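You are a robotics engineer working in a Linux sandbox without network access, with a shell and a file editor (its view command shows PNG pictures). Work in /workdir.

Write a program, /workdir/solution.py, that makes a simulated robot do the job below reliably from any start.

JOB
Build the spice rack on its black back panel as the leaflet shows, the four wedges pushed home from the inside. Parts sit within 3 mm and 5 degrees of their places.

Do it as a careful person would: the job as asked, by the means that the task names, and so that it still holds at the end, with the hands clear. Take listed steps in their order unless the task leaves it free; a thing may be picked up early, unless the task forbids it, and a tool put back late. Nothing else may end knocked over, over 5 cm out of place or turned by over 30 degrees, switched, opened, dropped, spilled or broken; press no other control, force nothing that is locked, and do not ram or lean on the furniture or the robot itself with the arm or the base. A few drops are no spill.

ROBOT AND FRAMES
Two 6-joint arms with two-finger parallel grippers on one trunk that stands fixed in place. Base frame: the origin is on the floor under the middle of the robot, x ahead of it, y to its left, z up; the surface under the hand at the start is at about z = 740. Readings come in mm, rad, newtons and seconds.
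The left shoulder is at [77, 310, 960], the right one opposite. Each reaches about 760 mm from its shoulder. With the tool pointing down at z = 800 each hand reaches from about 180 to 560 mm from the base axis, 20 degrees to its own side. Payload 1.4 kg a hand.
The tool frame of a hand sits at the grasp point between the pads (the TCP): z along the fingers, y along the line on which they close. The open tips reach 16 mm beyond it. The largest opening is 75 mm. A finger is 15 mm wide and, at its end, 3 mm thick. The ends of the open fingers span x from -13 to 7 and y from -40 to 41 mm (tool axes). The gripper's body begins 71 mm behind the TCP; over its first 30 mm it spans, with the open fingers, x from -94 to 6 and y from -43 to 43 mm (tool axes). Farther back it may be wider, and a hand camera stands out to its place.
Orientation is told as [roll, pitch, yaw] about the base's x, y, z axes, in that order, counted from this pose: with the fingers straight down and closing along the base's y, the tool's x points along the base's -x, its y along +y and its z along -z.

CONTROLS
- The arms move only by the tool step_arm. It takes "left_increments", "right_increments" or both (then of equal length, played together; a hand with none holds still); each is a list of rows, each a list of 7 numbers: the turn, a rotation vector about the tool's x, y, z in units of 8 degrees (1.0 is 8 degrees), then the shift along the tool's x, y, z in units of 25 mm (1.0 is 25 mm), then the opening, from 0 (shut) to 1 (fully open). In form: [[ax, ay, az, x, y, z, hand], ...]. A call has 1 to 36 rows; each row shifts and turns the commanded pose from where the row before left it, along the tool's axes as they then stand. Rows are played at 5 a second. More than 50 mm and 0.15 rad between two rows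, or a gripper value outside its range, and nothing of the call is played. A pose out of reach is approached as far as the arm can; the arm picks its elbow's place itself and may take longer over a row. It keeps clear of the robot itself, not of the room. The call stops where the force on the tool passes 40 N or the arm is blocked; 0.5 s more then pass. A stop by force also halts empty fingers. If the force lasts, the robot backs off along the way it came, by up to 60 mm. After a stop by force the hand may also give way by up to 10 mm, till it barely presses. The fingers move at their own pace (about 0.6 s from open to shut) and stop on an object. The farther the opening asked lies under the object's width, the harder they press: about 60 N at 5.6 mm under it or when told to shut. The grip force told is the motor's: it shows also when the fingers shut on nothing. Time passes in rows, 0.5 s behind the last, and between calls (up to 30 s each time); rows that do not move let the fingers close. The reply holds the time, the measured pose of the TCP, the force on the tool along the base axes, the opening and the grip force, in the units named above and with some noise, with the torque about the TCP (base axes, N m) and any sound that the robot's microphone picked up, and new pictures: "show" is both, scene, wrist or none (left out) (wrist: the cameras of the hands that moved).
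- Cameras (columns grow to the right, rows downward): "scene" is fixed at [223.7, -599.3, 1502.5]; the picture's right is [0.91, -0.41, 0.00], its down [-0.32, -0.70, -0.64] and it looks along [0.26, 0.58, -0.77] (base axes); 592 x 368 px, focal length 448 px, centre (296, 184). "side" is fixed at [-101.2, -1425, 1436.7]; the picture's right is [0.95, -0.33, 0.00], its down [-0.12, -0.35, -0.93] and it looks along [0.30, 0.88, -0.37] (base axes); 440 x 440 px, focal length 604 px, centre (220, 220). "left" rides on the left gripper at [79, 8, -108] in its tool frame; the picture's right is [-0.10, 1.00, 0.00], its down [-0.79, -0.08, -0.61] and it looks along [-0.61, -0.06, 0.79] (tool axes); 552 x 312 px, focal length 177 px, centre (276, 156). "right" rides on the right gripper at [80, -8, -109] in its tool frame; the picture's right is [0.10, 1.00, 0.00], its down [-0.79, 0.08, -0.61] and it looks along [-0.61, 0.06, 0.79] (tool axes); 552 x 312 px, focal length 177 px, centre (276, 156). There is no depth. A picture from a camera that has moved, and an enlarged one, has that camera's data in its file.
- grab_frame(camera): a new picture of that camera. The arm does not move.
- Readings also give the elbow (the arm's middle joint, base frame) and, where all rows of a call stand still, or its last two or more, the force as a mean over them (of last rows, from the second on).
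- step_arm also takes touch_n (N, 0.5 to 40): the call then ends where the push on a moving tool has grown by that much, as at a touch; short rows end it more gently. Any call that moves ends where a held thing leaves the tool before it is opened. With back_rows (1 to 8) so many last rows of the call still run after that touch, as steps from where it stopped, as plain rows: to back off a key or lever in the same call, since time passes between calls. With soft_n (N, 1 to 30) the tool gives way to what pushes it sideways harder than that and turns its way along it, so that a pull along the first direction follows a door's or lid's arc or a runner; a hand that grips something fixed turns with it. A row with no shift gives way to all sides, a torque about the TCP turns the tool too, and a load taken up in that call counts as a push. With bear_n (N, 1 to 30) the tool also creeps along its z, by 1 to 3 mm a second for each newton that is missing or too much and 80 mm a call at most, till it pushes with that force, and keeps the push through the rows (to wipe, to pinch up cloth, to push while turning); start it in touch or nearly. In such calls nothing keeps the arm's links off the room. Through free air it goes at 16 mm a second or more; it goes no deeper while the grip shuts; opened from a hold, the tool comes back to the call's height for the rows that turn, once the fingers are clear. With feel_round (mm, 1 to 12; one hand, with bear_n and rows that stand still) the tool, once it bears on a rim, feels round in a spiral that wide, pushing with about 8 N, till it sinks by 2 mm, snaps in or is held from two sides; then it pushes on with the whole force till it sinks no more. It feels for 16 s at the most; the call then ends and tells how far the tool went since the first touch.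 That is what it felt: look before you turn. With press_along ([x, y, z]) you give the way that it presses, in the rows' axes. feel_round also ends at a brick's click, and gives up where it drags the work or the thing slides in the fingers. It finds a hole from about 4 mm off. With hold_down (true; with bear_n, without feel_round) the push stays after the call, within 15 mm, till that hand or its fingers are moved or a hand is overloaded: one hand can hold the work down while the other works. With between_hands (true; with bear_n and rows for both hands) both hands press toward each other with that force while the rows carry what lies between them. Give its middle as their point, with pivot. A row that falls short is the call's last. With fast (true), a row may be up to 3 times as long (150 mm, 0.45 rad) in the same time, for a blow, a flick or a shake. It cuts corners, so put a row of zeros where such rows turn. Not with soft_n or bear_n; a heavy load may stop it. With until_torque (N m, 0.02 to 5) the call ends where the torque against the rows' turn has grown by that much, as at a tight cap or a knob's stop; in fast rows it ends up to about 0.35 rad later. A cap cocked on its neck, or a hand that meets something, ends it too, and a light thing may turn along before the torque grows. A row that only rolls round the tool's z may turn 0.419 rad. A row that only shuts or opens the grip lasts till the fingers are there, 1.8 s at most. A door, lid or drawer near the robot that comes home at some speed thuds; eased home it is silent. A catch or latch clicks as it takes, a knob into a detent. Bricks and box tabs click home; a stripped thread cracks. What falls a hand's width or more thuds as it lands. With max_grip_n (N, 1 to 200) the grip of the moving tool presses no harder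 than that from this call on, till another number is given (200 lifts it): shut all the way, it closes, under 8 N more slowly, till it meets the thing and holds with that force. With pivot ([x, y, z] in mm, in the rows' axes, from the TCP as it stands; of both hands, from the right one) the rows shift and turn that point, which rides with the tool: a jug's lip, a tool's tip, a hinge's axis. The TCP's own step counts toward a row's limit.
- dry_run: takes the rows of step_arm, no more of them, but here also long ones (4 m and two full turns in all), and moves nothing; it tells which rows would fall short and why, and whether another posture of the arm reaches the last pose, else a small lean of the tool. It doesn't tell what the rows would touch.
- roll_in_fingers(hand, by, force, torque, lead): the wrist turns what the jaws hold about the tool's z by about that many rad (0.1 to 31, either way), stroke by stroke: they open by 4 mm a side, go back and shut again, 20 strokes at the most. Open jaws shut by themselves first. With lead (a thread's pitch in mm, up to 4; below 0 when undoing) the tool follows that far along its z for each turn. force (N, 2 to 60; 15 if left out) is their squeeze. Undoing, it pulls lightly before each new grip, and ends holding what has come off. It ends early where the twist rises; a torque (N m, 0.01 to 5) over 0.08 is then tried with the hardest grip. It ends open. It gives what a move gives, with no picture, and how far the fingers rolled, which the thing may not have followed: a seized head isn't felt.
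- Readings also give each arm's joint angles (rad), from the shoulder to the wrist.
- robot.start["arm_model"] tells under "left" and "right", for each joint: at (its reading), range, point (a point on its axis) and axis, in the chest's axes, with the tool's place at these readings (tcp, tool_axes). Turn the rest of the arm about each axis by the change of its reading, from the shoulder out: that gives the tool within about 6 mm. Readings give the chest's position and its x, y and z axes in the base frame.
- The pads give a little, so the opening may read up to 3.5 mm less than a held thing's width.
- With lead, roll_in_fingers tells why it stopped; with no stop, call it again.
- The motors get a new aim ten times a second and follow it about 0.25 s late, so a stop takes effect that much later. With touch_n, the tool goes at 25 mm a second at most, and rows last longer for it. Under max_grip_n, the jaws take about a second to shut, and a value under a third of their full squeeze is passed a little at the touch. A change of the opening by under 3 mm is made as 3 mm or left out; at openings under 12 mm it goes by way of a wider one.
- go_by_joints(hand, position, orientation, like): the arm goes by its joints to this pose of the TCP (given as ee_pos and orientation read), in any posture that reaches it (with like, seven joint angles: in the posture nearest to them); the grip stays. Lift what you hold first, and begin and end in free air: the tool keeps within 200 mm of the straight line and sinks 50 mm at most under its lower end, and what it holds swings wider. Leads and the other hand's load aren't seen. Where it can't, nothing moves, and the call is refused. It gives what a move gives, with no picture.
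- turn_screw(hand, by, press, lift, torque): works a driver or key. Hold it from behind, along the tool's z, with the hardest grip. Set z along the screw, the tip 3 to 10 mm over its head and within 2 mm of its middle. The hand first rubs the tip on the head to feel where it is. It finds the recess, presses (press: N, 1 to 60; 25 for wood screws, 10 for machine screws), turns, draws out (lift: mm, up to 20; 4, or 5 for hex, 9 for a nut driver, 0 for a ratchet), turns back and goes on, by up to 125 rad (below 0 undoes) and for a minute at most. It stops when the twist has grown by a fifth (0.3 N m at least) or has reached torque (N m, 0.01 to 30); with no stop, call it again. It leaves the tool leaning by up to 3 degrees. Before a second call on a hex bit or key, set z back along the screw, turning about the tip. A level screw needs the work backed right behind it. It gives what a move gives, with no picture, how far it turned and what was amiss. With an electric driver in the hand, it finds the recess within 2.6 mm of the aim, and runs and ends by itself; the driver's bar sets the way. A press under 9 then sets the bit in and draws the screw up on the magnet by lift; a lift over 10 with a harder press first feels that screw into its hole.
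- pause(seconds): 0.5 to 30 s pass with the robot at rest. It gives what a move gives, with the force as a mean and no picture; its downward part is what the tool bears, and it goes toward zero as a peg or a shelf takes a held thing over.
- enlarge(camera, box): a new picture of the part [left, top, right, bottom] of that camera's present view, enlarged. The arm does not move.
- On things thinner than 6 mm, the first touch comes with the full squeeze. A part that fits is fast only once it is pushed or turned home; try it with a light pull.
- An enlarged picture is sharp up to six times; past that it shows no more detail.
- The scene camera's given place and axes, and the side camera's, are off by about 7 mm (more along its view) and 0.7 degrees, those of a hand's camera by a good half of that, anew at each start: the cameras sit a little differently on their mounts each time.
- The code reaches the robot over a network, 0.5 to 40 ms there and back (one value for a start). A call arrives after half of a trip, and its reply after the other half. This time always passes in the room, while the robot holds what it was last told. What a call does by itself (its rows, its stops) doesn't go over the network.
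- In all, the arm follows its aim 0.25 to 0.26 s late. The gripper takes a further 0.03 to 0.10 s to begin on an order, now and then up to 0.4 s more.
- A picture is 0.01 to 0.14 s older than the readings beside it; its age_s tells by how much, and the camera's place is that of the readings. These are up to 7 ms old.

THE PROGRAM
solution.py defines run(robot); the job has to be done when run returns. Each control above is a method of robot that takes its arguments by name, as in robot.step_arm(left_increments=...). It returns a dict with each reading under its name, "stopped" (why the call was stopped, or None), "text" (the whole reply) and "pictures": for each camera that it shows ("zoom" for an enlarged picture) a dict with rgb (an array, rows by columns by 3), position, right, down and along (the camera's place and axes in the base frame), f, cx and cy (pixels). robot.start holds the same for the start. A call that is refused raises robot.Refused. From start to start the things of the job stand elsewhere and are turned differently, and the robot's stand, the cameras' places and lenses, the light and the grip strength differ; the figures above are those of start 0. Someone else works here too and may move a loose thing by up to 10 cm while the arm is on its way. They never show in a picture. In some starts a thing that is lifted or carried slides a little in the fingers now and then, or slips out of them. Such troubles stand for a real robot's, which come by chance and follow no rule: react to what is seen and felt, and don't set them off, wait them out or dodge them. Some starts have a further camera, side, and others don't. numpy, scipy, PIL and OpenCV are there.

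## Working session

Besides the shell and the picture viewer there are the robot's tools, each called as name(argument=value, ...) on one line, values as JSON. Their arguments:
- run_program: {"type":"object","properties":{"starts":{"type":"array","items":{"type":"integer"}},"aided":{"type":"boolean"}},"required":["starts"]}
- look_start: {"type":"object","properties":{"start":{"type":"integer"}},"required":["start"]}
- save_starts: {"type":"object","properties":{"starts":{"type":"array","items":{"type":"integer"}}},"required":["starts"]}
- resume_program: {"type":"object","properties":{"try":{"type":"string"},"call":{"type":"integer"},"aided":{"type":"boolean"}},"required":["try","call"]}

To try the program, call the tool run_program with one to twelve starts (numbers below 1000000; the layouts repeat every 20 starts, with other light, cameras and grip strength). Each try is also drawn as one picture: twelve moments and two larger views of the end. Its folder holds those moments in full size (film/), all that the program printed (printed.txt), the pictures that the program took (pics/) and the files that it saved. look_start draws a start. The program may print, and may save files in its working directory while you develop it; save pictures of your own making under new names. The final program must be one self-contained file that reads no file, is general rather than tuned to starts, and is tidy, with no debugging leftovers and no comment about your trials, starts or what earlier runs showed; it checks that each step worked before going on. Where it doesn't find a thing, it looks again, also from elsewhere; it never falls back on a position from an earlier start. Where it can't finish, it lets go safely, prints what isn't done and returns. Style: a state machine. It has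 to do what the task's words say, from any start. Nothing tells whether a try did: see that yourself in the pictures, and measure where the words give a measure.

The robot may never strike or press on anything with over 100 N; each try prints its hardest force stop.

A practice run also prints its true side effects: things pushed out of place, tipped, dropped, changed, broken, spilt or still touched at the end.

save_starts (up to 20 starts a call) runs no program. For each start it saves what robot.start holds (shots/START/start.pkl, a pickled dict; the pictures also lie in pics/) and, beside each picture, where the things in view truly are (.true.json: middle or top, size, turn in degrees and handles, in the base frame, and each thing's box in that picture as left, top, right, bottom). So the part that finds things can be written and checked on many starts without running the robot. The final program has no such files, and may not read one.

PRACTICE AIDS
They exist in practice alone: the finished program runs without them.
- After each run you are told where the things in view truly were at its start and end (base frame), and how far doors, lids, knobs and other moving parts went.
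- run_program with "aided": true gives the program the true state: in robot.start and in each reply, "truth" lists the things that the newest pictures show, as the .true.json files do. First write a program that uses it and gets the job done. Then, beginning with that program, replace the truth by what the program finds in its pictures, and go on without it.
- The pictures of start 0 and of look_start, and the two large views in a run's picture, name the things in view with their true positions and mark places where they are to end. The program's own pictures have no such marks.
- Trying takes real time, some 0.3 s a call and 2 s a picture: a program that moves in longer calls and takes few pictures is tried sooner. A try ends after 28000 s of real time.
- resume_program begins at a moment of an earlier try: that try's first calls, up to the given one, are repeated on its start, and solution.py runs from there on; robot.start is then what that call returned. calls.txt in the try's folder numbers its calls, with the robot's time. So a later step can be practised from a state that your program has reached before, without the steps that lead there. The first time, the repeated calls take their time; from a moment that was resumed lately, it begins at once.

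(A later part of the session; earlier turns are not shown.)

```bash
cd /workdir; cat sv.py t19.py; cat src/e_work.py src/f_survey.py
```

```text
"""offline survey data"""
from devrun import *
def pic(f):
    j=json.load(open(f.replace('.png','.json')));j['rgb']=np.array(Image.open(f).convert('RGB'));return j
class Replay:
    def __init__(r,s):
        r.d=glob.glob(f'/workdir/runs/022_start{s}')[0];r.S=pickle.load(open(r.d+'/S.pkl','rb'));r.start=r.S['start'];r.q=sorted(glob.glob(r.d+'/pics/00[1-4]*.png'))
    def grab_frame(r,camera): return {'pictures':{camera:pic(r.q.pop(0))}}
    def enlarge(r,camera,box): return {'pictures':{'zoom':pic(r.q.pop(0))}}
def data(s):
    R=Replay(s);W=Workplace(R);ok=[W.find_mount(h) for h in W.hands];shots=[]
    for n,q,P in R.S['shots']:
        h=W.hands[n=='right'];h.q=q;h.read=camT(P[0])@inv(h.told_mount);shots.append(Shot(h,P[0]))
    return W,shots[:6]+shots[7:13] if len(shots)==14 else shots,ok
def plan_view(W):
    b=W.bench;im=np.zeros(b.SHAPE+(3,),'u1');im[b.bare]=(40,70,110)
    c=W.clutter;ij=np.rint((c[:,:2]-b.CORNER)/b.PITCH).astype(int)
    for (i,j),z in zip(ij,c[:,2]): im[i,j]=(255,min(255,(z-740)*1.3),0)
    im=cv2.resize(im,None,fx=2,fy=2,interpolation=0)
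    for t in W.things:
        P=apply(t.world,t.board.corners() if t.board is not LEAFLET else block((-210,210),(-10,),(-148,-147)))[:,:2]
        cv2.polylines(im,[cv2.convexHull(np.rint((P-b.CORNER)[:,::-1]/2).astype('i4'))],True,(255,255,255))
    return im[::-1,::-1]
if __name__=='__main__':
  ims=[]
  for s in map(int,sys.argv[1:]):
    W,shots,ok=data(s);t=time.time();S=Survey(W,shots);S.run();print('==',s,'%.0fs'%(time.time()-t),compare(W,s),len(W.clutter));ims.append(plan_view(W))
    ims.append(draw(M,shots[4].fixed_view(),W.things)[::-1,::-1]);ims.append(draw(M,shots[9].fixed_view(),W.things)[::-1,::-1])
  grid(ims,3)
from sv import *
for s in map(int,sys.argv[1:]):
    W,shots,ok=data(s);t=time.time();S=Survey(W,shots);print(S.run(),'%.0fs'%(time.time()-t),compare(W,s),len(W.clutter),W.hands[0].overhead[0,0]);t=time.time()
    r=W.all(RAIL)[0];r.local=r.local@shift(60);w=W.all(WEDGE)[0];w.local=w.local@shift(20,30);W.remove(W.all(SIDE)[0])
    S=Survey(W,shots);print(S.run(),'%.0fs'%(time.time()-t),compare(W,s),len(W.all(PLATE)))


# ---------------------------------------------------------------- looking, taking and putting down

def on_bench(mm, degrees):
    return spread([mm, mm, 0.15], [0.1, 0.1, degrees])


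SEATED = spread(0.25, 0.15)
SEEN, MISSING, HIDDEN = "seen", "missing", "hidden"


class Lost(Setback):
    """A part is not where it was thought to be."""

    def __init__(self, part):
        super().__init__(f"a {NAMES[part.board]} is not where it was")
        self.part = part


def play_in_fingers(part, mm, degrees):
    """Covariance, in the part's frame, of a slide and a twist between the pads."""
    gain = adjoint(inv(part.local))
    return gain @ spread([mm, 0.4, mm], [0.7, degrees, 0.7]) @ gain.T


class Workplace:
    """The two hands and what they know of the bench."""

    FAINT, PLAIN = 0.4, 0.85
    CLEARLY_BETTER = 15.0

    def __init__(self, robot):
        self.robot, self.belief, self.bench = robot, Belief(), BenchMap()
        self.hands = [Hand(robot, name, self.belief) for name in ("left", "right")]
        self.things, self.back, self.clutter, self.eyes = [], None, np.zeros((0, 3)), []

    def add(self, board, T, cov=None, parent=None):
        thing = Node(T, parent, board)
        self.things.append(thing)
        if cov is not None:
            self.belief.put(thing, cov)
        return thing

    def remove(self, thing):
        self.things.remove(thing)
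        self.belief.forget(thing)

    def add_holder(self, part):
        """Adds the plate and the cleats that keep a board upright."""
        self.add(PLATE, levelled(part.world, BENCH_Z + 3))
        for way in (-1, 1):
            self.add(CLEAT, levelled(part.world, BENCH_Z + 17) @ shift(y=way * (part.board.size[1] / 2 + 5)))

    def all(self, *boards):
        return [t for t in self.things if t.board in boards]

    def standing(self, *but):
        """All things that no hand holds."""
        return [t for t in self.things if t not in but and t not in [hand.held for hand in self.hands]]

    def obstacles(self, *but):
        return Obstacles(self.standing(*but), self.clutter)

    def parts_near(self, T, distance, *but):
        return [t for t in self.standing(*but) if t.board not in FIXTURES
                and np.linalg.norm(apply(t.world, t.board.skin) - T[:3, 3], axis=1).min() < distance]

    # -- looking

    def find_mount(self, hand):
        box = hand.shoot().view().box_round(apply(hand.pose, block((8, -10), (-48, 48), (16, -12))), 3)
        view = View(hand.enlarged(box), hand.camera)
        fit = FingerFit(hand, view).step([view], 8, 30, 200).loosen(8).step([view], 8, 8)
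        if fit.found[fit.fingers] > 0.5:
            self.belief.absorb(fit)
        else:
            fit.undo()
        self.belief.forget(fit.fingers)
        return fit.found[fit.fingers] > 0.5

    def study(self, shots, targets, close_ups=(), slips=None, turns=(0,)):
        """Fits the targets to a shot from one hand or from each, and to close-ups of some points while the shots
        are new. The slips give, for some targets, how far they may have gone if they no longer fit where they were,
        and the turns, which ways round they may then stand.
        Returns, for each target, whether it is seen, missing or hidden."""
        wide, near, targets = [shot.view() for shot in shots], [], list(targets)
        verdicts = dict.fromkeys(targets, MISSING)

        def fitted(belief):
            fit = Fit(belief, targets, self.things, wide)
            fit.step(wide, 8, 35, 150).loosen(8).step(wide, 6, 10)
            if close_ups:
                near[:] = near or [shot.close_up(view.box_round(points())) for shot, view in zip(shots, wide) for points in close_ups]
                fit.loosen(8).step(wide + near, 8, 28, 40)
            return fit.loosen(4).step(wide + near, 8, 10).loosen(2).step(wide + near, 8, 5).undo()

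        def rival(turn):
            bold, places = Belief().become(self.belief), {thing: thing.local for thing in slips}
            for thing, cov in slips.items():
                thing.local = thing.local @ rot("z", turn)
                bold.widen(thing, cov)
            fit = fitted(bold)
            for thing, T in places.items():
                thing.local = T
            return fit.score - self.CLEARLY_BETTER, fit, bold

        while targets:
            fit, belief = fitted(self.belief), self.belief
            if slips and (any(turns) or min(fit.found[t] for t in slips) < self.PLAIN):
                _, fit, belief = max([(fit.score, fit, belief)] + [rival(turn) for turn in turns], key=lambda r: r[0])
            missing = [t for t in targets if fit.count[t] >= 8 and fit.found[t] < self.FAINT]
            if not missing:
                self.belief.become(belief).absorb(fit.redo())
                verdicts.update({t: SEEN if fit.count[t] >= 8 else HIDDEN for t in targets})
                break
            targets.remove(min(missing, key=fit.found.get))
            slips = {t: cov for t, cov in (slips or {}).items() if t in targets}
        return verdicts

    def look(self, hands, targets, close_ups=(), slips=None, turns=(0,)):
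        shots = [hand.shoot(*[other for other in hands if other is not hand]) for hand in hands]
        verdicts = self.study(shots, targets, close_ups, slips, turns)
        for hand in hands:
            hand.keep_correction()
        return verdicts

    @staticmethod
    def close_ups(part, points):
        """For each of some points of a part, a function that tells what a close-up of it has to show."""
        return [lambda p=p: apply(part.world, p + np.array(block((-32, 32), (-24, 24), (-12, 34)))) for p in points]

    # -- moving

    def swing(self, hand, target):
        """Brings the tool near a pose, round the things on the bench."""
        load = hand.held and Solid(apply(hand.held.local, hand.held.board.corners()), 2)
        goal, margin = (result[0] for result in hand.postures([target]))
        for detour in (0, 0.4, 1.0) if margin > 0 else ():
            with contextlib.suppress(OutOfReach):
                return hand.follow(find_route(hand, goal, self.obstacles(), load, detour))
        raise OutOfReach(f"the {hand.name} arm cannot get to where it is needed")

    def travel(self, hand, target):
        self.swing(hand, target)
        hand.settle(target, 2.0, 0.8)

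    def park(self, hand):
        rest = shift(300, hand.side * 370, 980) @ rot("z", hand.side * 10) @ DOWN
        if gap(hand.pose, rest)[0] > 20:
            self.swing(hand, rest)

    def other(self, hand):
        return self.hands[hand is self.hands[0]]

    def make_way_for(self, hand):
        self.park(self.other(hand))

    def watch(self, hand, tools, points, facing):
        """Brings the other hand to where its camera sees the points that this hand works on from the tool poses.
        Returns the hands that can look."""
        watcher = self.other(hand)
        T = viewpoint(watcher, hand, tools, points, facing, self.standing(), self.obstacles())
        watcher.opening = watcher.FULL_OPENING
        if T is not None:
            with contextlib.suppress(OutOfReach):
                self.swing(watcher, T)
                return [hand, watcher]
        self.park(watcher)
        return [hand]

    # -- taking and letting go

    def close_on(self, hand, part, grasp):
        """Closes the hand on a part, looking at it on the way. From afar, a wedge's two ends look much alike."""
        self.make_way_for(hand)
        hand.opening, planned = grasp.opening, part.world
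        self.travel(hand, planned @ grasp.approach @ HOVER)
        hand.grasp, self.eyes = grasp, [hand]
        close_ups = self.close_ups(part, [grasp.approach[:3, 3] - [0, 0, 14]])
        for height, turns in ((28, (0, 180) if part.board is WEDGE and not part.parent else (0,)), (0, (0,))):
            self.belief.widen(part, on_bench(1.5, 1.5))
            if self.look([hand], [part], close_ups, {part: on_bench(10, 8)}, turns)[part] != SEEN:
                raise Lost(part)
            if np.any(np.array(gap(planned, part.world)) > (25, 20)):
                raise Setback(f"a {NAMES[part.board]} lies otherwise than was thought")
            hand.glide(part.world @ grasp.approach @ shift(z=-height))
            hand.settle(part.world @ grasp.approach @ shift(z=-height))
        hand.grip(0)
        if not hand.is_holding():
            raise Lost(part)

    def take(self, hand, part, grasp):
        """Grips a part, which the fingers centre and turn into line, and looks at it there before it is lifted."""
        self.close_on(hand, part, grasp)
        hand.held = part
        part.attach(hand.frame)
        twist = to_vector(inv(grasp.approach) @ inv(part.local)) * [1, 0, 1, 0, 1, 0]
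        part.local = inv(grasp.tool @ from_vector(twist))
        self.belief.put(part, play_in_fingers(part, 1.5 + abs(grasp.slew) / 10, 1.5))
        if self.look_at_held(hand, [], [grasp.tool[:3, 3] - [0, 0, 14]], 0)[part] == MISSING:
            hand.held = None
            raise Lost(part)

    def carry(self, hand, *targets, **options):
        """Moves the held part along straight lines through poses."""
        hand.glide(*[T @ inv(hand.held.local) for T in targets], **options)
        self.check_hold(hand)

    def bring(self, hand, T):
        """Carries the held part to a pose, round the things on the bench."""
        self.travel(hand, T @ inv(hand.held.local))
        self.check_hold(hand)

    @staticmethod
    def check_hold(hand):
        if not hand.is_holding():
            raise Setback(f"a {NAMES[hand.held.board]} has slipped out of the fingers")

    def look_at_held(self, hand, company, points, play):
        """Looks at the held part, which has this much play since the last look unless it has slid."""
        part = hand.held
        self.belief.widen(part, play_in_fingers(part, play, play))
        return self.look(self.eyes, [part] + company, self.close_ups(part, points), {part: play_in_fingers(part, 7, 6)})

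    def touch_down(self, hand, T):
        """Lowers the held part to a pose, and on until the hand stays behind its command because the part bears."""
        tool = T @ inv(hand.held.local)
        self.carry(hand, shift(z=9) @ T)
        hand.settle(shift(z=9) @ tool, 1.2, 0.7)
        if hand.is_bearing():
            return
        for depth in range(4, 20, 3):
            self.carry(hand, shift(z=-depth) @ T, speed=28)
            if hand.pose[2, 3] - tool[2, 3] + depth > 3.2:
                break

    def put_down(self, hand, T):
        part, company = hand.held, self.parts_near(T, 120)
        foot = np.array([[0, 0, -part.board.size[2] / 2]])
        self.eyes = [hand]
        self.bring(hand, LIFT @ T)
        if self.look_at_held(hand, company, foot, 1.0)[part] == MISSING:
            self.leave_below(hand)
            raise Lost(part)
        self.touch_down(hand, T)
        hand.glide(hand.pose)
        self.let_go(hand, levelled(part.world, T[2, 3]), None, on_bench(2, 3))
        if self.look([hand], [part] + company, self.close_ups(part, foot), {part: on_bench(8, 8)})[part] != SEEN:
            raise Lost(part)

    def leave_below(self, hand):
        """Sets the held part on whatever is below it."""
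        hand.lower_until_touch()
        hand.held = None
        self.open_and_leave(hand)

    def let_go(self, hand, local, parent, cov):
        part, hand.held = hand.held, None
        part.local, part.parent = local, parent
        self.belief.put(part, cov)
        self.open_and_leave(hand)

    @staticmethod
    def open_and_leave(hand):
        opening, hand.grasp, hand.aim = hand.grasp.opening, None, hand.read
        hand.grip(opening)
        hand.glide(hand.pose @ HOVER)


# ---------------------------------------------------------------- finding things

def ramp(x, low, high):
    return np.clip((x - low) / (high - low), 0, 1)


def tones(rgb):
    """Log brightness, redness and greenness."""
    red, green, blue = np.moveaxis(np.log(rgb + 15), -1, 0)
    return np.concatenate([colour(rgb), (green - (red + blue) / 2)[..., None]], -1)


def cues(light, red, green):
    """From 0 to 1, how much a colour is of each kind; its tones are given relative to the bench's."""
    warm, dark = ramp(red, 0.15, 0.4), ramp(light, -0.4, -0.7) * ramp(red, 0.5, 0.3)
    coloured = ramp(np.abs(green), 0.1, 0.2)
    return {"warm": warm, "dark": dark, "pale": warm * ramp(light, 0, 0.4) * ramp(red, 1.1, 0.85),
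            "bench": ramp(np.abs(red), 0.3, 0.15) * ramp(light, -0.9, -0.6) * (1 - coloured),
            "thing": np.max([ramp(red, 0.35, 0.5), ramp(light, -0.7, -1.0), ramp(light, 0.5, 0.8), coloured], axis=0)}


class Sweep:
    """What several shots agree on, at any height over the bench. What the screens hide is left out."""

    PITCH = BenchMap.PITCH / 2
    CELLS = np.indices(2 * np.array(BenchMap.SHAPE)).transpose(1, 2, 0) * PITCH + BenchMap.CORNER

    def __init__(self, shots, screens=()):
        self.views, self.cues = [shot.fixed_view() for shot in shots], []
        middle = self.points(0)[60:260:4, 100:500:4].reshape(-1, 3)
        for shot, view in zip(shots, self.views):
            rgb = np.vstack([v.colours_at(middle) for s, v in zip(shots, self.views) if s.hand is shot.hand])
            blue = rgb[:, 2] - rgb[:, 0]
            relative = tones(view.smooth) - np.median(tones(rgb[blue > np.median(blue)]), axis=0)
            self.cues.append(cues(*np.moveaxis(relative, 2, 0)))
        for view in self.views:
            view.hide([apply(t.world, t.board.corners()) for t in screens], 1.5)

    def points(self, height):
        return np.dstack([self.CELLS, np.full(self.CELLS.shape[:2], BENCH_Z + height)])

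    def level(self, cue, height):
        """For each cell at this height, from 0 to 1, how surely every view that sees it shows the cue there."""
        sums, origin = np.array([0.3, 0.4]), [*BenchMap.CORNER, BENCH_Z + height, 1]
        for view, shown in zip(self.views, self.cues):
            camera = view.camera.world
            lens = np.array([[view.f, 0, view.centre[0]], [0, view.f, view.centre[1]], [0, 0, 1]])
            warp = lens @ inv(camera)[:3] @ np.c_[[0, self.PITCH, 0, 0], [self.PITCH, 0, 0, 0], origin]
            votes = (np.dstack([1 - shown[cue], np.ones_like(shown[cue])]) * (1 - view.hidden[..., None])).astype(np.float32)
            votes = cv2.warpPerspective(votes, warp, self.CELLS.shape[1::-1], flags=cv2.INTER_LINEAR | cv2.WARP_INVERSE_MAP)
            squares = ((self.CELLS[:, :1, 0] - camera[0, 3]) ** 2 + (self.CELLS[:1, :, 1] - camera[1, 3]) ** 2
                       + (origin[2] - camera[2, 3]) ** 2) / 450 ** 2
            sums = sums + votes / (1 + squares * squares * squares)[..., None]
        return np.exp(-2.5 * sums[..., 0] / sums[..., 1]).astype(np.float32)

    def section(self, board, T, height):
        """A template of the board's cross-section at a height, set against a ring round it."""
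        half = int(max(board.size) / 2 / self.PITCH) + 14
        offsets = (np.indices((2 * half + 1,) * 2).reshape(2, -1).T - half) * self.PITCH
        local = apply(inv(T @ board.plane), np.c_[offsets, np.full(len(offsets), BENCH_Z + height)])
        inside = (np.abs(local) <= board.half).all(1)
        inside[inside] = board.contains(local[inside, :2])
        away = cv2.distanceTransform((~inside).reshape(2 * half + 1, -1).astype(np.uint8), cv2.DIST_L2, 3) * self.PITCH
        inside, ring = away == 0, (away > 2.5) & (away < 8 + min(board.size[:2]) / 15)
        return (inside / inside.sum() - ring / ring.sum()).astype(np.float32)

    def bare(self):
        """The largest patch of bench that nothing stands on."""
        bare = cv2.morphologyEx((self.level("bench", 0) > 0.45).astype(np.uint8), cv2.MORPH_OPEN, np.ones((5, 5), np.uint8))
        patches = cv2.connectedComponents(bare, connectivity=4)[1]
        return patches == 1 + np.bincount(patches.ravel(), minlength=2)[1:].argmax()

    def behind_front_edge(self):
        return self.CELLS[..., 0] > self.CELLS[(self.bare().sum(1) > 60).argmax(), 0, 0] + 12

    def candidates(self, board, sign, most):
        """The poses where the board shows its sign best, the best first."""
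        levels = np.array([self.level(sign.cue, height) for height in sign.heights]) * self.behind_front_edge()
        best, best_yaw = np.full(levels[0].shape, -1.0), np.zeros(levels[0].shape)
        for yaw in sign.yaws:
            score = np.mean([cv2.filter2D(level, -1, self.section(board, rot("z", yaw) @ sign.rest, height))
                             for level, height in zip(levels, sign.heights)], axis=0)
            best, best_yaw = np.maximum(best, score), np.where(score > best, yaw, best_yaw)
        for _ in range(most):
            cell = np.unravel_index(best.argmax(), best.shape)
            if best[cell] < 0.12:
                break
            yield shift(*self.CELLS[cell]) @ rot("z", best_yaw[cell]) @ sign.rest
            offsets = (self.CELLS - self.CELLS[cell]) @ rot("z", best_yaw[cell])[:2, :2]
            best[(np.abs(offsets) < board.size[:2] * [0.8, 0.5] + 10).all(2)] = -1


def resting(board, foot=0.0):
    return shift(z=BENCH_Z + foot + board.size[2] / 2)


Sign = collections.namedtuple("Sign", "rest cue heights yaws")

# How each thing rests, the cue that shows it, the heights over the bench where it does, and the headings to try.
SIGNS = {
    BACK: Sign(resting(BACK), "dark", [11.5], range(0, 180, 4)),
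    RAIL: Sign(resting(RAIL), "warm", [8], range(0, 180, 3)),
    SHELF: Sign(resting(SHELF, 6), "pale", [65.5], range(0, 180, 3)),
    SIDE: Sign(resting(SIDE, 6), "pale", [77, 103.5], range(0, 360, 3)),
    DIVIDER: Sign(resting(DIVIDER, 6), "pale", [65.5], range(0, 180, 4)),
    LEAFLET: Sign(shift(z=BENCH_Z + 1) @ rot("x", -27) @ shift(0, 10, 148.5), "warm", [6, 30], range(-130, -49)),
    WEDGE: Sign(resting(WEDGE), "warm", [5], range(0, 180, 10)),
}
KIT = {BACK: 1, SIDE: 2, SHELF: 2, DIVIDER: 1, RAIL: 2, WEDGE: 4}
HOLDERS = 5

# The dust extractor that hangs over the bench, above the cameras' sight: boxes, from the middle of the fixed holders.
EXTRACTOR = np.array([[(186, 340, 290), (240, 418, 304)], [(230, 296, 282), (385, 461, 312)], [(253, 330, 207), (363, 428, 800)]])


def overlap(board, T, thing):
    """Whether a board at this pose would pass through the thing."""
    local = apply(inv(thing.world @ thing.board.plane) @ T, board.skin)
    local = local[(np.abs(local) < thing.board.half + [0, 0, 1]).all(1)]
    return thing.board.contains(local[:, :2]).sum() > len(board.skin) / 10


class Survey:
    """Looks over the bench with both hands' cameras, finds the parts, and learns how the arms' readings err."""

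    # Where the tool goes, for the left hand: x, y, z, heading and tilt.
    STATIONS = ((340, 70, 960, -20, -5), (400, 230, 950, -75, 0), (470, 330, 930, -25, 15),
                (330, 300, 950, 20, -5), (440, 70, 940, 45, 10), (270, 110, 950, 60, -15))

    FAIR = {SIDE: 0.3, SHELF: 0.3, DIVIDER: 0.3, RAIL: 0.55, WEDGE: 0.55}

    def __init__(self, work, shots):
        self.work, self.belief, self.shots = work, work.belief, shots
        for part in work.all(*KIT):
            self.belief.forget(part)
        self.before = Belief().become(self.belief)

    @classmethod
    def go_round(cls, work, turn):
        """Takes the shots; each turn from slightly other places."""
        shots, aside = [], shift(0, 35 * np.sin(2.4 * turn)) @ rot("z", 15 * np.sin(1.7 * turn))
        for hand in work.hands:
            work.make_way_for(hand)
            hand.opening = hand.FULL_OPENING
            for x, y, z, heading, tilt in cls.STATIONS:
                poses = [shift(x, y * hand.side, z) @ aside @ rot("z", heading * hand.side) @ rot("y", -tilt - more) @ DOWN
                         for more in range(0, 20, 3)]
                with contextlib.suppress(OutOfReach):
                    work.travel(hand, poses[(hand.postures(poses)[1] > 0.1).argmax()])
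                    shots.append(hand.shoot())
        return cls(work, shots)

    def calibrate(self, mm, degrees):
        """Fits the arms' errors and the parts' places to all shots, beginning with the doubts from before them."""
        self.belief.become(self.before)
        parts = self.work.all(*KIT)
        for part in parts:
            if part.parent is None:
                self.belief.put(part, on_bench(mm, degrees))
        for shot in self.shots:
            self.work.study([shot], parts)
        for hand in self.work.hands:
            hand.update_pose()

    def confirm(self, board, poses, cov, *but):
        """Fits the board from each of the poses to the shots that show it; returns the best agreement and pose.
        The agreement is not a number where too little of the board is in view."""
        others, results = self.work.standing(*but), []
        for T in poses:
            thing, belief = Node(T, None, board), Belief()
            belief.put(thing, cov)
            views = [shot.fixed_view() for shot in self.shots]
            views = sorted(views, key=lambda v: -len(edge_points(v, thing, others + [thing], 4)[0]))[:6]
            fit = Fit(belief, [thing], others, views)
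            fit.step(views, 5, 12, 40).loosen(6).step(views, 4, 5)
            results.append((fit.score, fit.found[thing] if fit.count[thing] >= 15 else np.nan, thing.local))
        return max(results, key=lambda result: result[0])[1:]

    def is_there(self, part):
        """Whether the part, or one that is mounted on it, shows where it is thought to be."""
        return any(self.confirm(t.board, [t.world], spread(1.5, 1), t)[0] > 0.4 for t in self.work.things if part in t.chain())

    def forget_strays(self):
        """Drops the loose parts that no longer show where they were."""
        for part in self.work.all(*KIT):
            if part.parent is None and part is not self.work.back:
                if self.confirm(part.board, [part.world], on_bench(3, 3), part)[0] < self.FAIR[part.board] - 0.1:
                    self.work.remove(part)

    def find_back(self):
        work = self.work
        for T in Sweep(self.shots).candidates(BACK, SIGNS[BACK], 1):
            work.back = back = work.back or work.add(BACK, T)
            back.local = min(T, T @ rot("z", 180), key=lambda S: gap(S, back.local)[1])
            self.calibrate(12, 4)
            if not any(t.parent is back for t in work.things):
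                back.local = self.confirm(BACK, [back.local, back.local @ rot("z", 180)], on_bench(2, 1), back)[1]

    def search(self, board):
        """Adds the parts of this kind that are not known yet. The upright boards stand in holders at first;
        later they may also stand on the bench or on the back panel."""
        work, upright = self.work, board in (SIDE, SHELF, DIVIDER)
        if len(work.all(board)) == KIT[board]:
            return
        screens = [t for t in work.things if t.board is not BACK] if board is WEDGE else []
        for T in Sweep(self.shots, screens).candidates(board, SIGNS[board], KIT[board] + 5):
            if len(work.all(board)) < KIT[board] and not any(overlap(board, T, thing) for thing in work.things):
                in_holder = upright and len(work.all(PLATE)) < HOLDERS
                poses = [shift(z=z) @ T @ rot("z", turn) for turn in ((0, 180) if board in (SIDE, WEDGE) else (0,))
                         for z in ((0, -6, 6) if upright and not in_holder else (0,))]
                agreement, T = self.confirm(board, poses, on_bench(4, 1 + 300 / board.size[0]))
                if agreement > self.FAIR[board]:
                    part = work.add(board, T, on_bench(3, 3))
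                    if in_holder and all(np.linalg.norm((T - plate.world)[:2, 3]) > 25 for plate in work.all(PLATE)):
                        work.add_holder(part)

    def map_bench(self):
        """Notes where the bench is bare, and piles up points where other people's things stand."""
        bench, things = self.work.bench, self.work.things
        sweep, own = Sweep(self.shots, things), bench.under_any(things, 16)
        bench.bare |= sweep.bare()[::2, ::2] | bench.under_any(things, 8)
        solid, clutter = ~own & sweep.behind_front_edge()[::2, ::2], []
        for height in range(5, 200, 12):
            solid &= (sweep.level("thing", height) > 0.45)[::2, ::2]
            rim = solid & (cv2.erode(solid.astype(np.uint8), np.ones((3, 3), np.uint8)) == 0)
            clutter.append(sweep.points(height)[::2, ::2][rim])
        self.work.clutter = np.vstack(clutter)
        holders = [plate.world[:3, 3] for plate in self.work.all(PLATE)]
        for hand in self.work.hands if len(holders) == HOLDERS else ():
            hand.overhead = EXTRACTOR + np.mean(holders, axis=0)

    def run(self):
        """Looks for the parts that are not known. Returns the kinds that are still missing."""
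        work = self.work
        if work.back is None or not self.is_there(work.back):
            self.find_back()
        else:
            self.calibrate(3, 1.5)
        if work.back is None or not self.is_there(work.back):
            return [BACK]
        self.forget_strays()
        for board in (RAIL, SHELF, SIDE, DIVIDER):
            self.search(board)
        self.calibrate(5, 2)
        if not work.all(LEAFLET):
            for T in Sweep(self.shots, work.things).candidates(LEAFLET, SIGNS[LEAFLET], 1):
                work.add(LEAFLET, T)
        self.search(WEDGE)
        self.map_bench()
        return [board for board, number in KIT.items() if len(work.all(board)) < number]
```

```bash
cd /workdir; export OMP_NUM_THREADS=1 OPENBLAS_NUM_THREADS=1; grep -n "class Shot" -A32 src/c_arm.py; sed -i 's/shots.append(Shot(h,P\[0\]))/shots.append(Shot(h,P[0],[]))/' sv.py; (timeout 500 python3 t19.py 21 2>&1 | tail -30) & (timeout 500 python3 t19.py 30 2>&1 | tail -30); wait
```

```text
333:class Shot:
334-    """A picture from a hand's camera, with the posture that it was taken in."""
335-
336-    def __init__(self, hand, picture, screens):
337-        self.hand, self.picture, self.screens = hand, picture, screens
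338-        self.q, self.read, self.outlines = hand.q, hand.read, hand.outlines()
339-
340-    def tool(self):
341-        return self.read @ self.hand.error_at(self.q)
342-
343-    def _view(self, picture, camera):
344-        view = View(picture, camera)
345-        tool = camera.world @ inv(self.hand.camera.local)
346-        view.hide([apply(tool, corners) for corners in self.outlines] + self.screens, view.f / 110)
347-        return view
348-
349-    def view(self):
350-        """The view from the hand's own camera node, with the hand's frame put where it was, so that a fit corrects it."""
351-        hand = self.hand
352-        hand.frame.local = self.tool()
353-        gain = hand.linkage.jacobian(self.q)[1]
354-        hand.belief.put(hand.frame, hand.JITTER, [(hand.offsets, gain), (hand.sag, gain * hand.linkage.load(self.q)),
355-                                                  (hand.base, adjoint(inv(hand.pose) @ hand.base.local))])
356-        return self._view(self.picture, hand.camera)
357-
358-    def close_up(self, box):
359-        return self._view(self.hand.enlarged(box), self.hand.camera)
360-
361-    def fixed_view(self):
362-        """The view from a camera node of its own, placed as well as is known now."""
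363-        return self._view(self.picture, Node(self.tool() @ self.hand.camera.local))
[] 27s ba 2.2/0.0 si 1.1/-0.1 sh 1.0/-0.0 ra 0.7/0.2 we 1.6/-1.2 we 1.9/0.1 si 1.1/-0.1 sh 1.0/-0.0 ra 1.7/-0.4 we 0.6/-2.3 we 0.8/-0.5 di 1.2/-0.1 1919 [ 586.73  369.53 1033.  ]
[] 20s ba 2.2/0.0 si 1.3/-0.1 sh 0.9/-0.0 ra 0.9/0.2 we 2.0/-1.3 we 1.7/-0.2 si 1.2/-0.1 sh 0.8/-0.1 ra 1.7/-0.4 we 0.9/-1.4 we 0.7/0.2 di 1.4/-0.1 5
[] 25s ba 1.3/0.0 si 0.6/0.1 sh 1.2/0.1 ra 1.0/0.4 we 0.9/0.4 we 1.9/0.5 si 0.6/0.0 sh 1.2/0.1 ra 1.0/0.4 we 0.3/-0.6 we 1.4/-0.2 di 0.7/0.1 2337 [ 686.64  318.92 1033.  ]
[] 25s ba 1.3/0.0 si 0.7/0.1 sh 1.1/0.1 ra 1.0/0.4 we 1.0/0.5 we 0.7/0.1 si 0.7/0.0 sh 1.1/0.1 ra 1.0/0.4 we 1.7/-0.4 we 1.7/-0.6 di 0.8/0.1 5
```

```bash
cd /workdir; cp -r src src_034; cp whole.py solution.py; cat whole.py devrun.py
```

```text
import sys;sys.path.insert(0,'/workdir')
from devrun import *
def run(robot): whole(robot)
import sys,os,re,pickle,json,time
sys.path.insert(0,'/workdir')
from dev import *
import dev
M=load('abcdefg')
def start_no(): return int(re.search(r'start(\d+)',os.getcwd()).group(1))
LIMIT=[2200,55];T0=time.time()
class Budget(BaseException): pass
class Counted:
    def __init__(s,robot,n=0): s._r=robot;s.n=n;s.start=robot.start;s.Refused=robot.Refused;s.last=robot.start
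    def __getattr__(s,k):
        if k.startswith('__'): raise AttributeError(k)
        f=getattr(s._r,k)
        def g(**a):
            if s.n>LIMIT[0] or time.time()-T0>LIMIT[1]*60: print('END BUDGET');raise Budget()
            r=f(**a);s.n+=1;s.last=r
            for line in r.get('text','').split('\n'):
                if re.search('reach|short|sound|thud|click|left the|slip|stopped',line): print(' TEXT c%d'%s.n,line[:200].replace('out of reach, approached as far as the arm can',''))
            return r
        return g
BOARDS={k:v for k,v in M.__dict__.items() if isinstance(v,M.Board)}
def pickler(f,robot):
    class P(pickle.Pickler):
        def persistent_id(s,o):
            if o is robot: return 'robot'
            if isinstance(o,M.Board): return next(k for k,v in BOARDS.items() if v is o)
    return P(f)
def restore(f,robot=None):
    class U(pickle.Unpickler):
        def persistent_load(s,k): return robot if k=='robot' else BOARDS[k]
    return U(f).load()
def fmt(T):
    from scipy.spatial.transform import Rotation
    return '(%.1f %.1f %.1f | %.1f %.1f %.1f)'%(*T[:3,3],*Rotation.from_matrix(T[:3,:3]).as_euler('xyz',degrees=True))
def name(t): return next((k for k,v in BOARDS.items() if v is t.board),'?').lower()
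LOOKS=[0];QUIET=[False];NOTE=['']
def hook(robot):
    ab=M.Belief.absorb;st=M.Fit.step;un=M.Fit.undo;stu=M.Workplace.study;enl=M.Hand.enlarged;PICS=[];FITS=[];LAST=[None]
    def step(s,views,*a,**k):
        s.views=views
        if s not in FITS: FITS.append(s)
        return st(s,views,*a,**k)
    def absorb(s,fit): LAST[0]=(fit,fit.drift().reshape(-1,6));ab(s,fit)
    def enlarged(h,box): p=enl(h,box);PICS.append(p);return p
    def study(W,shots,targets,close_ups=(),slips=None,turns=(0,)):
        if QUIET[0] is True: FITS.clear();return stu(W,shots,targets,close_ups,slips,turns)
        import io
        PICS.clear();FITS.clear();LAST[0]=None;buf=io.BytesIO();pickler(buf,robot).dump((W,shots,targets,slips,[c() for c in close_ups]))
        seen=stu(W,shots,targets,close_ups,slips,turns);LOOKS[0]+=1
        fit,d=LAST[0] or (FITS[-1],np.zeros((len(FITS[-1].nodes),6)))
        main=[t for t in (slips or targets[:1]) if t.board is not BACK or len(targets)==1][:1] or targets[:1];f=fit.found.get(main[0],0) if seen[main[0]]==SEEN else -(seen[main[0]]==HIDDEN)
        big=' '.join('%s %.1f/%.1f'%(name(n) if n.board else 'f',np.linalg.norm(x[:3]),np.degrees(np.linalg.norm(x[3:]))) for n,x in zip(fit.nodes,d) if np.linalg.norm(x[:3])>2.5 or np.linalg.norm(x[3:])>.025)
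        rival=' rival%+.0f'%(FITS[1].score-FITS[0].score) if len(FITS)>1 and len(FITS[1].targets)==len(FITS[0].targets) and FITS[1].score-FITS[0].score>8 else ''
        drop=' '.join('-'+name(t) for t in targets if t not in fit.targets or LAST[0] is None)
        NOTE[0]=' L%d(%.2f%s%s%s)'%(LOOKS[0],f,rival,' '+big if big else '',' '+drop if drop else '')
        if not QUIET[0]: print(NOTE[0],end='')
        os.makedirs('L',exist_ok=True)
        if 0<=f<.7 or rival or big: pickle.dump((buf.getvalue(),list(PICS)),open(f'L/{LOOKS[0]}.pkl','wb'))
        ims=[draw(M,v,fit.things,fit.targets) for v in fit.views];grid(ims,2 if len(ims)>1 else 1,f'L/{LOOKS[0]}.jpg')
        return seen
    M.Belief.absorb=absorb;M.Fit.step=step;M.Workplace.study=study;M.Hand.enlarged=enlarged
def seed_truth(W,s,mm=3,deg=2):
    rng=np.random.default_rng(s)
    for n in truth_nodes(M,start_truth(s)):
        W.add(n.board,n.local@M.shift(*rng.normal(0,mm,2))@M.rot('z',rng.normal(0,deg)*(n.board in(M.WEDGE,M.RAIL,M.BACK))),M.on_bench(mm*1.5,deg*1.5))
globals().update({k:v for k,v in M.__dict__.items() if not k.startswith('__')})
def seed_fixtures(W,s):
    for t in list(W.things):
        if t.board in(SIDE,SHELF,DIVIDER): W.add_holder(t)
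    xh=[t for t in W.things if t.board is SIDE][0].world[0,3]
    lf=[t for t in start_truth(s) if t['name']=='leaflet']
    c,yaw=(lf[0]['centre'],lf[0]['yaw']) if lf else ((xh+284,-20),-93)
    W.add(LEAFLET,shift(c[0],c[1],740)@rot('z',yaw)@shift(y=-97)@rot('x',-27)@shift(z=148.5))
    for h in W.hands: h.overhead=EXTRACTOR+np.mean([p.world[:3,3] for p in W.all(PLATE)],axis=0)
    b=W.bench;b.bare=(b.cells[...,0]>xh-265)&(b.cells[...,0]<xh+200)&(b.cells[...,1]>-440)&(b.cells[...,1]<390)
STATES=('survey','recover','choose','draw_back_near','pick_up','put_down','line_up','feel_bed','insert','back_off','release','take_hold_again','inspect','set_aside','finish')
def gname(e): 
    g=e.grasp;T=g.tool;return '%s %s u%.0f turn%.0f tilt%.0f'%(e.hand.name,name(e.part),(T@[1,0,16,1])[0],yaw_of(T@DOWN),-np.degrees(np.arcsin(T[2,0])))+(' slew%d'%g.slew if g.slew else '')
def trace(robot):
    def wrap_(n):
        f=getattr(Job,n)
        def g(self):
            t=time.time();c=robot.n
            if n!='choose': print(('\n ' if n not in('line_up','put_down','feel_bed') else ' ')+n+('%d'%self.errand.stage if n=='insert' else '')+f' c{c}',end='')
            QUIET[0]=n=='survey'
            try: r=f(self)
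            finally:
                QUIET[0]=False
                if n=='survey': print(' %.0fs'%(time.time()-t),compare(self.work,start_no()) if self.surveys==1 else ' '.join('%s(%.0f %.0f %.0f|%.0f)'%(name(p),*p.world[:3,3],yaw_of(p.world)) for p in self.work.all(*KIT) if p.parent is None),end='')
            e=self.errand
            if n=='choose': print(f'\nchoose {time.time()-t:.0f}s',*((gname(e),'cost %.1f'%e.cost,'from (%.0f %.0f|%.0f)'%(*e.part.world[:2,3],yaw_of(e.part.world)),'SLOT' if e.slot else 'to','(%.0f %.0f|%.0f)'%(*e.target[:2,3],yaw_of(e.target))) if e else ()),end='')
            if n=='line_up': print(' eyes',len(self.work.eyes),'mirror',e.mirror.min(),end='')
            if n=='feel_bed': print(' trim %.1f'%e.trim[2,3],end='')
            return r
        g.__name__=n;setattr(Job,n,g)
    for n in STATES: wrap_(n)
    pu=Job.push;ho=Job.home_in;car=Workplace.carry;la=Job.look_at_joint;td=Workplace.touch_down;ih=Slot.is_home;cs=Job.check_seats;CUR=[None];N=[0]
    def where(J):
        e=J.errand;m=e.mirror;p=apply(inv(J.place())@e.part.world,e.fitting.ends*m)-e.fitting.ends*m
        return '['+'|'.join('%.1f %.1f %.1f'%tuple(x*m) for x in p)+']'
    def push(J,strokes):
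        print(' push',end='');CUR[0]=J
        try: r=pu(J,strokes)
        finally: CUR[0]=None
        print(where(J)+' Fz%.0f ->%d'%(J.errand.hand.force[2],r),end='');return r
    def home_in(J,stage):
        N[0]=0;QUIET[0]=2
        try: ho(J,stage)
        finally: QUIET[0]=False
        print(' home*%d'%N[0]+NOTE[0]+where(J)+' Fz%.0f'%J.errand.hand.force[2],end='')
    def carry(W,h,*a,**k):
        car(W,h,*a,**k);N[0]+=1
        if CUR[0]=='td': print(' td(%.1f %.0fN)'%(h.pose[2,3]-(a[-1]@inv(h.held.local))[2,3],h.force[2]),end='')
        elif CUR[0]: print(where(CUR[0]),end='')
    def touch_down(W,*a):
        CUR[0]='td'
        try: td(W,*a)
        finally: CUR[0]=None
    def check_seats(J,slots,points):
        look=Workplace.look;offs=[]
        def lk(W,*a,**k):
            r=look(W,*a,**k);offs.extend('%.1f'%np.linalg.norm(FITTINGS[s.board].misses(1,s.place,s.part.local),axis=1).max()+{SEEN:'',HIDDEN:'?',MISSING:'!'}[r[s.part]] for s in slots);return r
        Workplace.look=lk
        try: return cs(J,slots,points)
        finally: Workplace.look=look;print(' off',*offs,end='')
    Job.push=push;Job.home_in=home_in;Workplace.carry=carry;Workplace.touch_down=touch_down;Job.check_seats=check_seats
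def compare(W,s):
    out=[]
    for t in truth_nodes(M,start_truth(s)):
        c=[x for x in W.things if x.board is t.board];x=min(c,key=lambda x:np.linalg.norm((x.world-t.world)[:3,3]),default=None)
        if x is None: out.append(name(t)+' NONE');continue
        a=wrap(yaw_of(x.world)-yaw_of(t.world));a=wrap(2*a)/2 if t.board in(RAIL,SHELF,DIVIDER) else a
        out.append('%s %.1f/%.1f'%(name(t)[:2],np.linalg.norm((x.world-t.world)[:3,3]),a))
    return ' '.join(out)
def whole(robot,tweak=None):
    out=sys.stdout;sys.stdout=log=open('log.txt','w',buffering=1);t=time.time()
    try:
        robot=Counted(robot);hook(robot);trace(robot);J=Job(robot)
        if tweak: tweak(J)
        J.run();print('END c%d'%robot.n,len(J.plan.mounted()),'mounted; real %.0f min cpu %.0f s'%((time.time()-t)/60,time.process_time()))
    except Budget: pass
    finally:
        sys.stdout=out;log.close()
        L=open('log.txt').read();print('back_offs',L.count('back_off'),'again',L.count('take_hold_again'),'|',' | '.join(x[:90] for x in re.findall('(?:Setback|END|Not done).*',L))[-700:])
```

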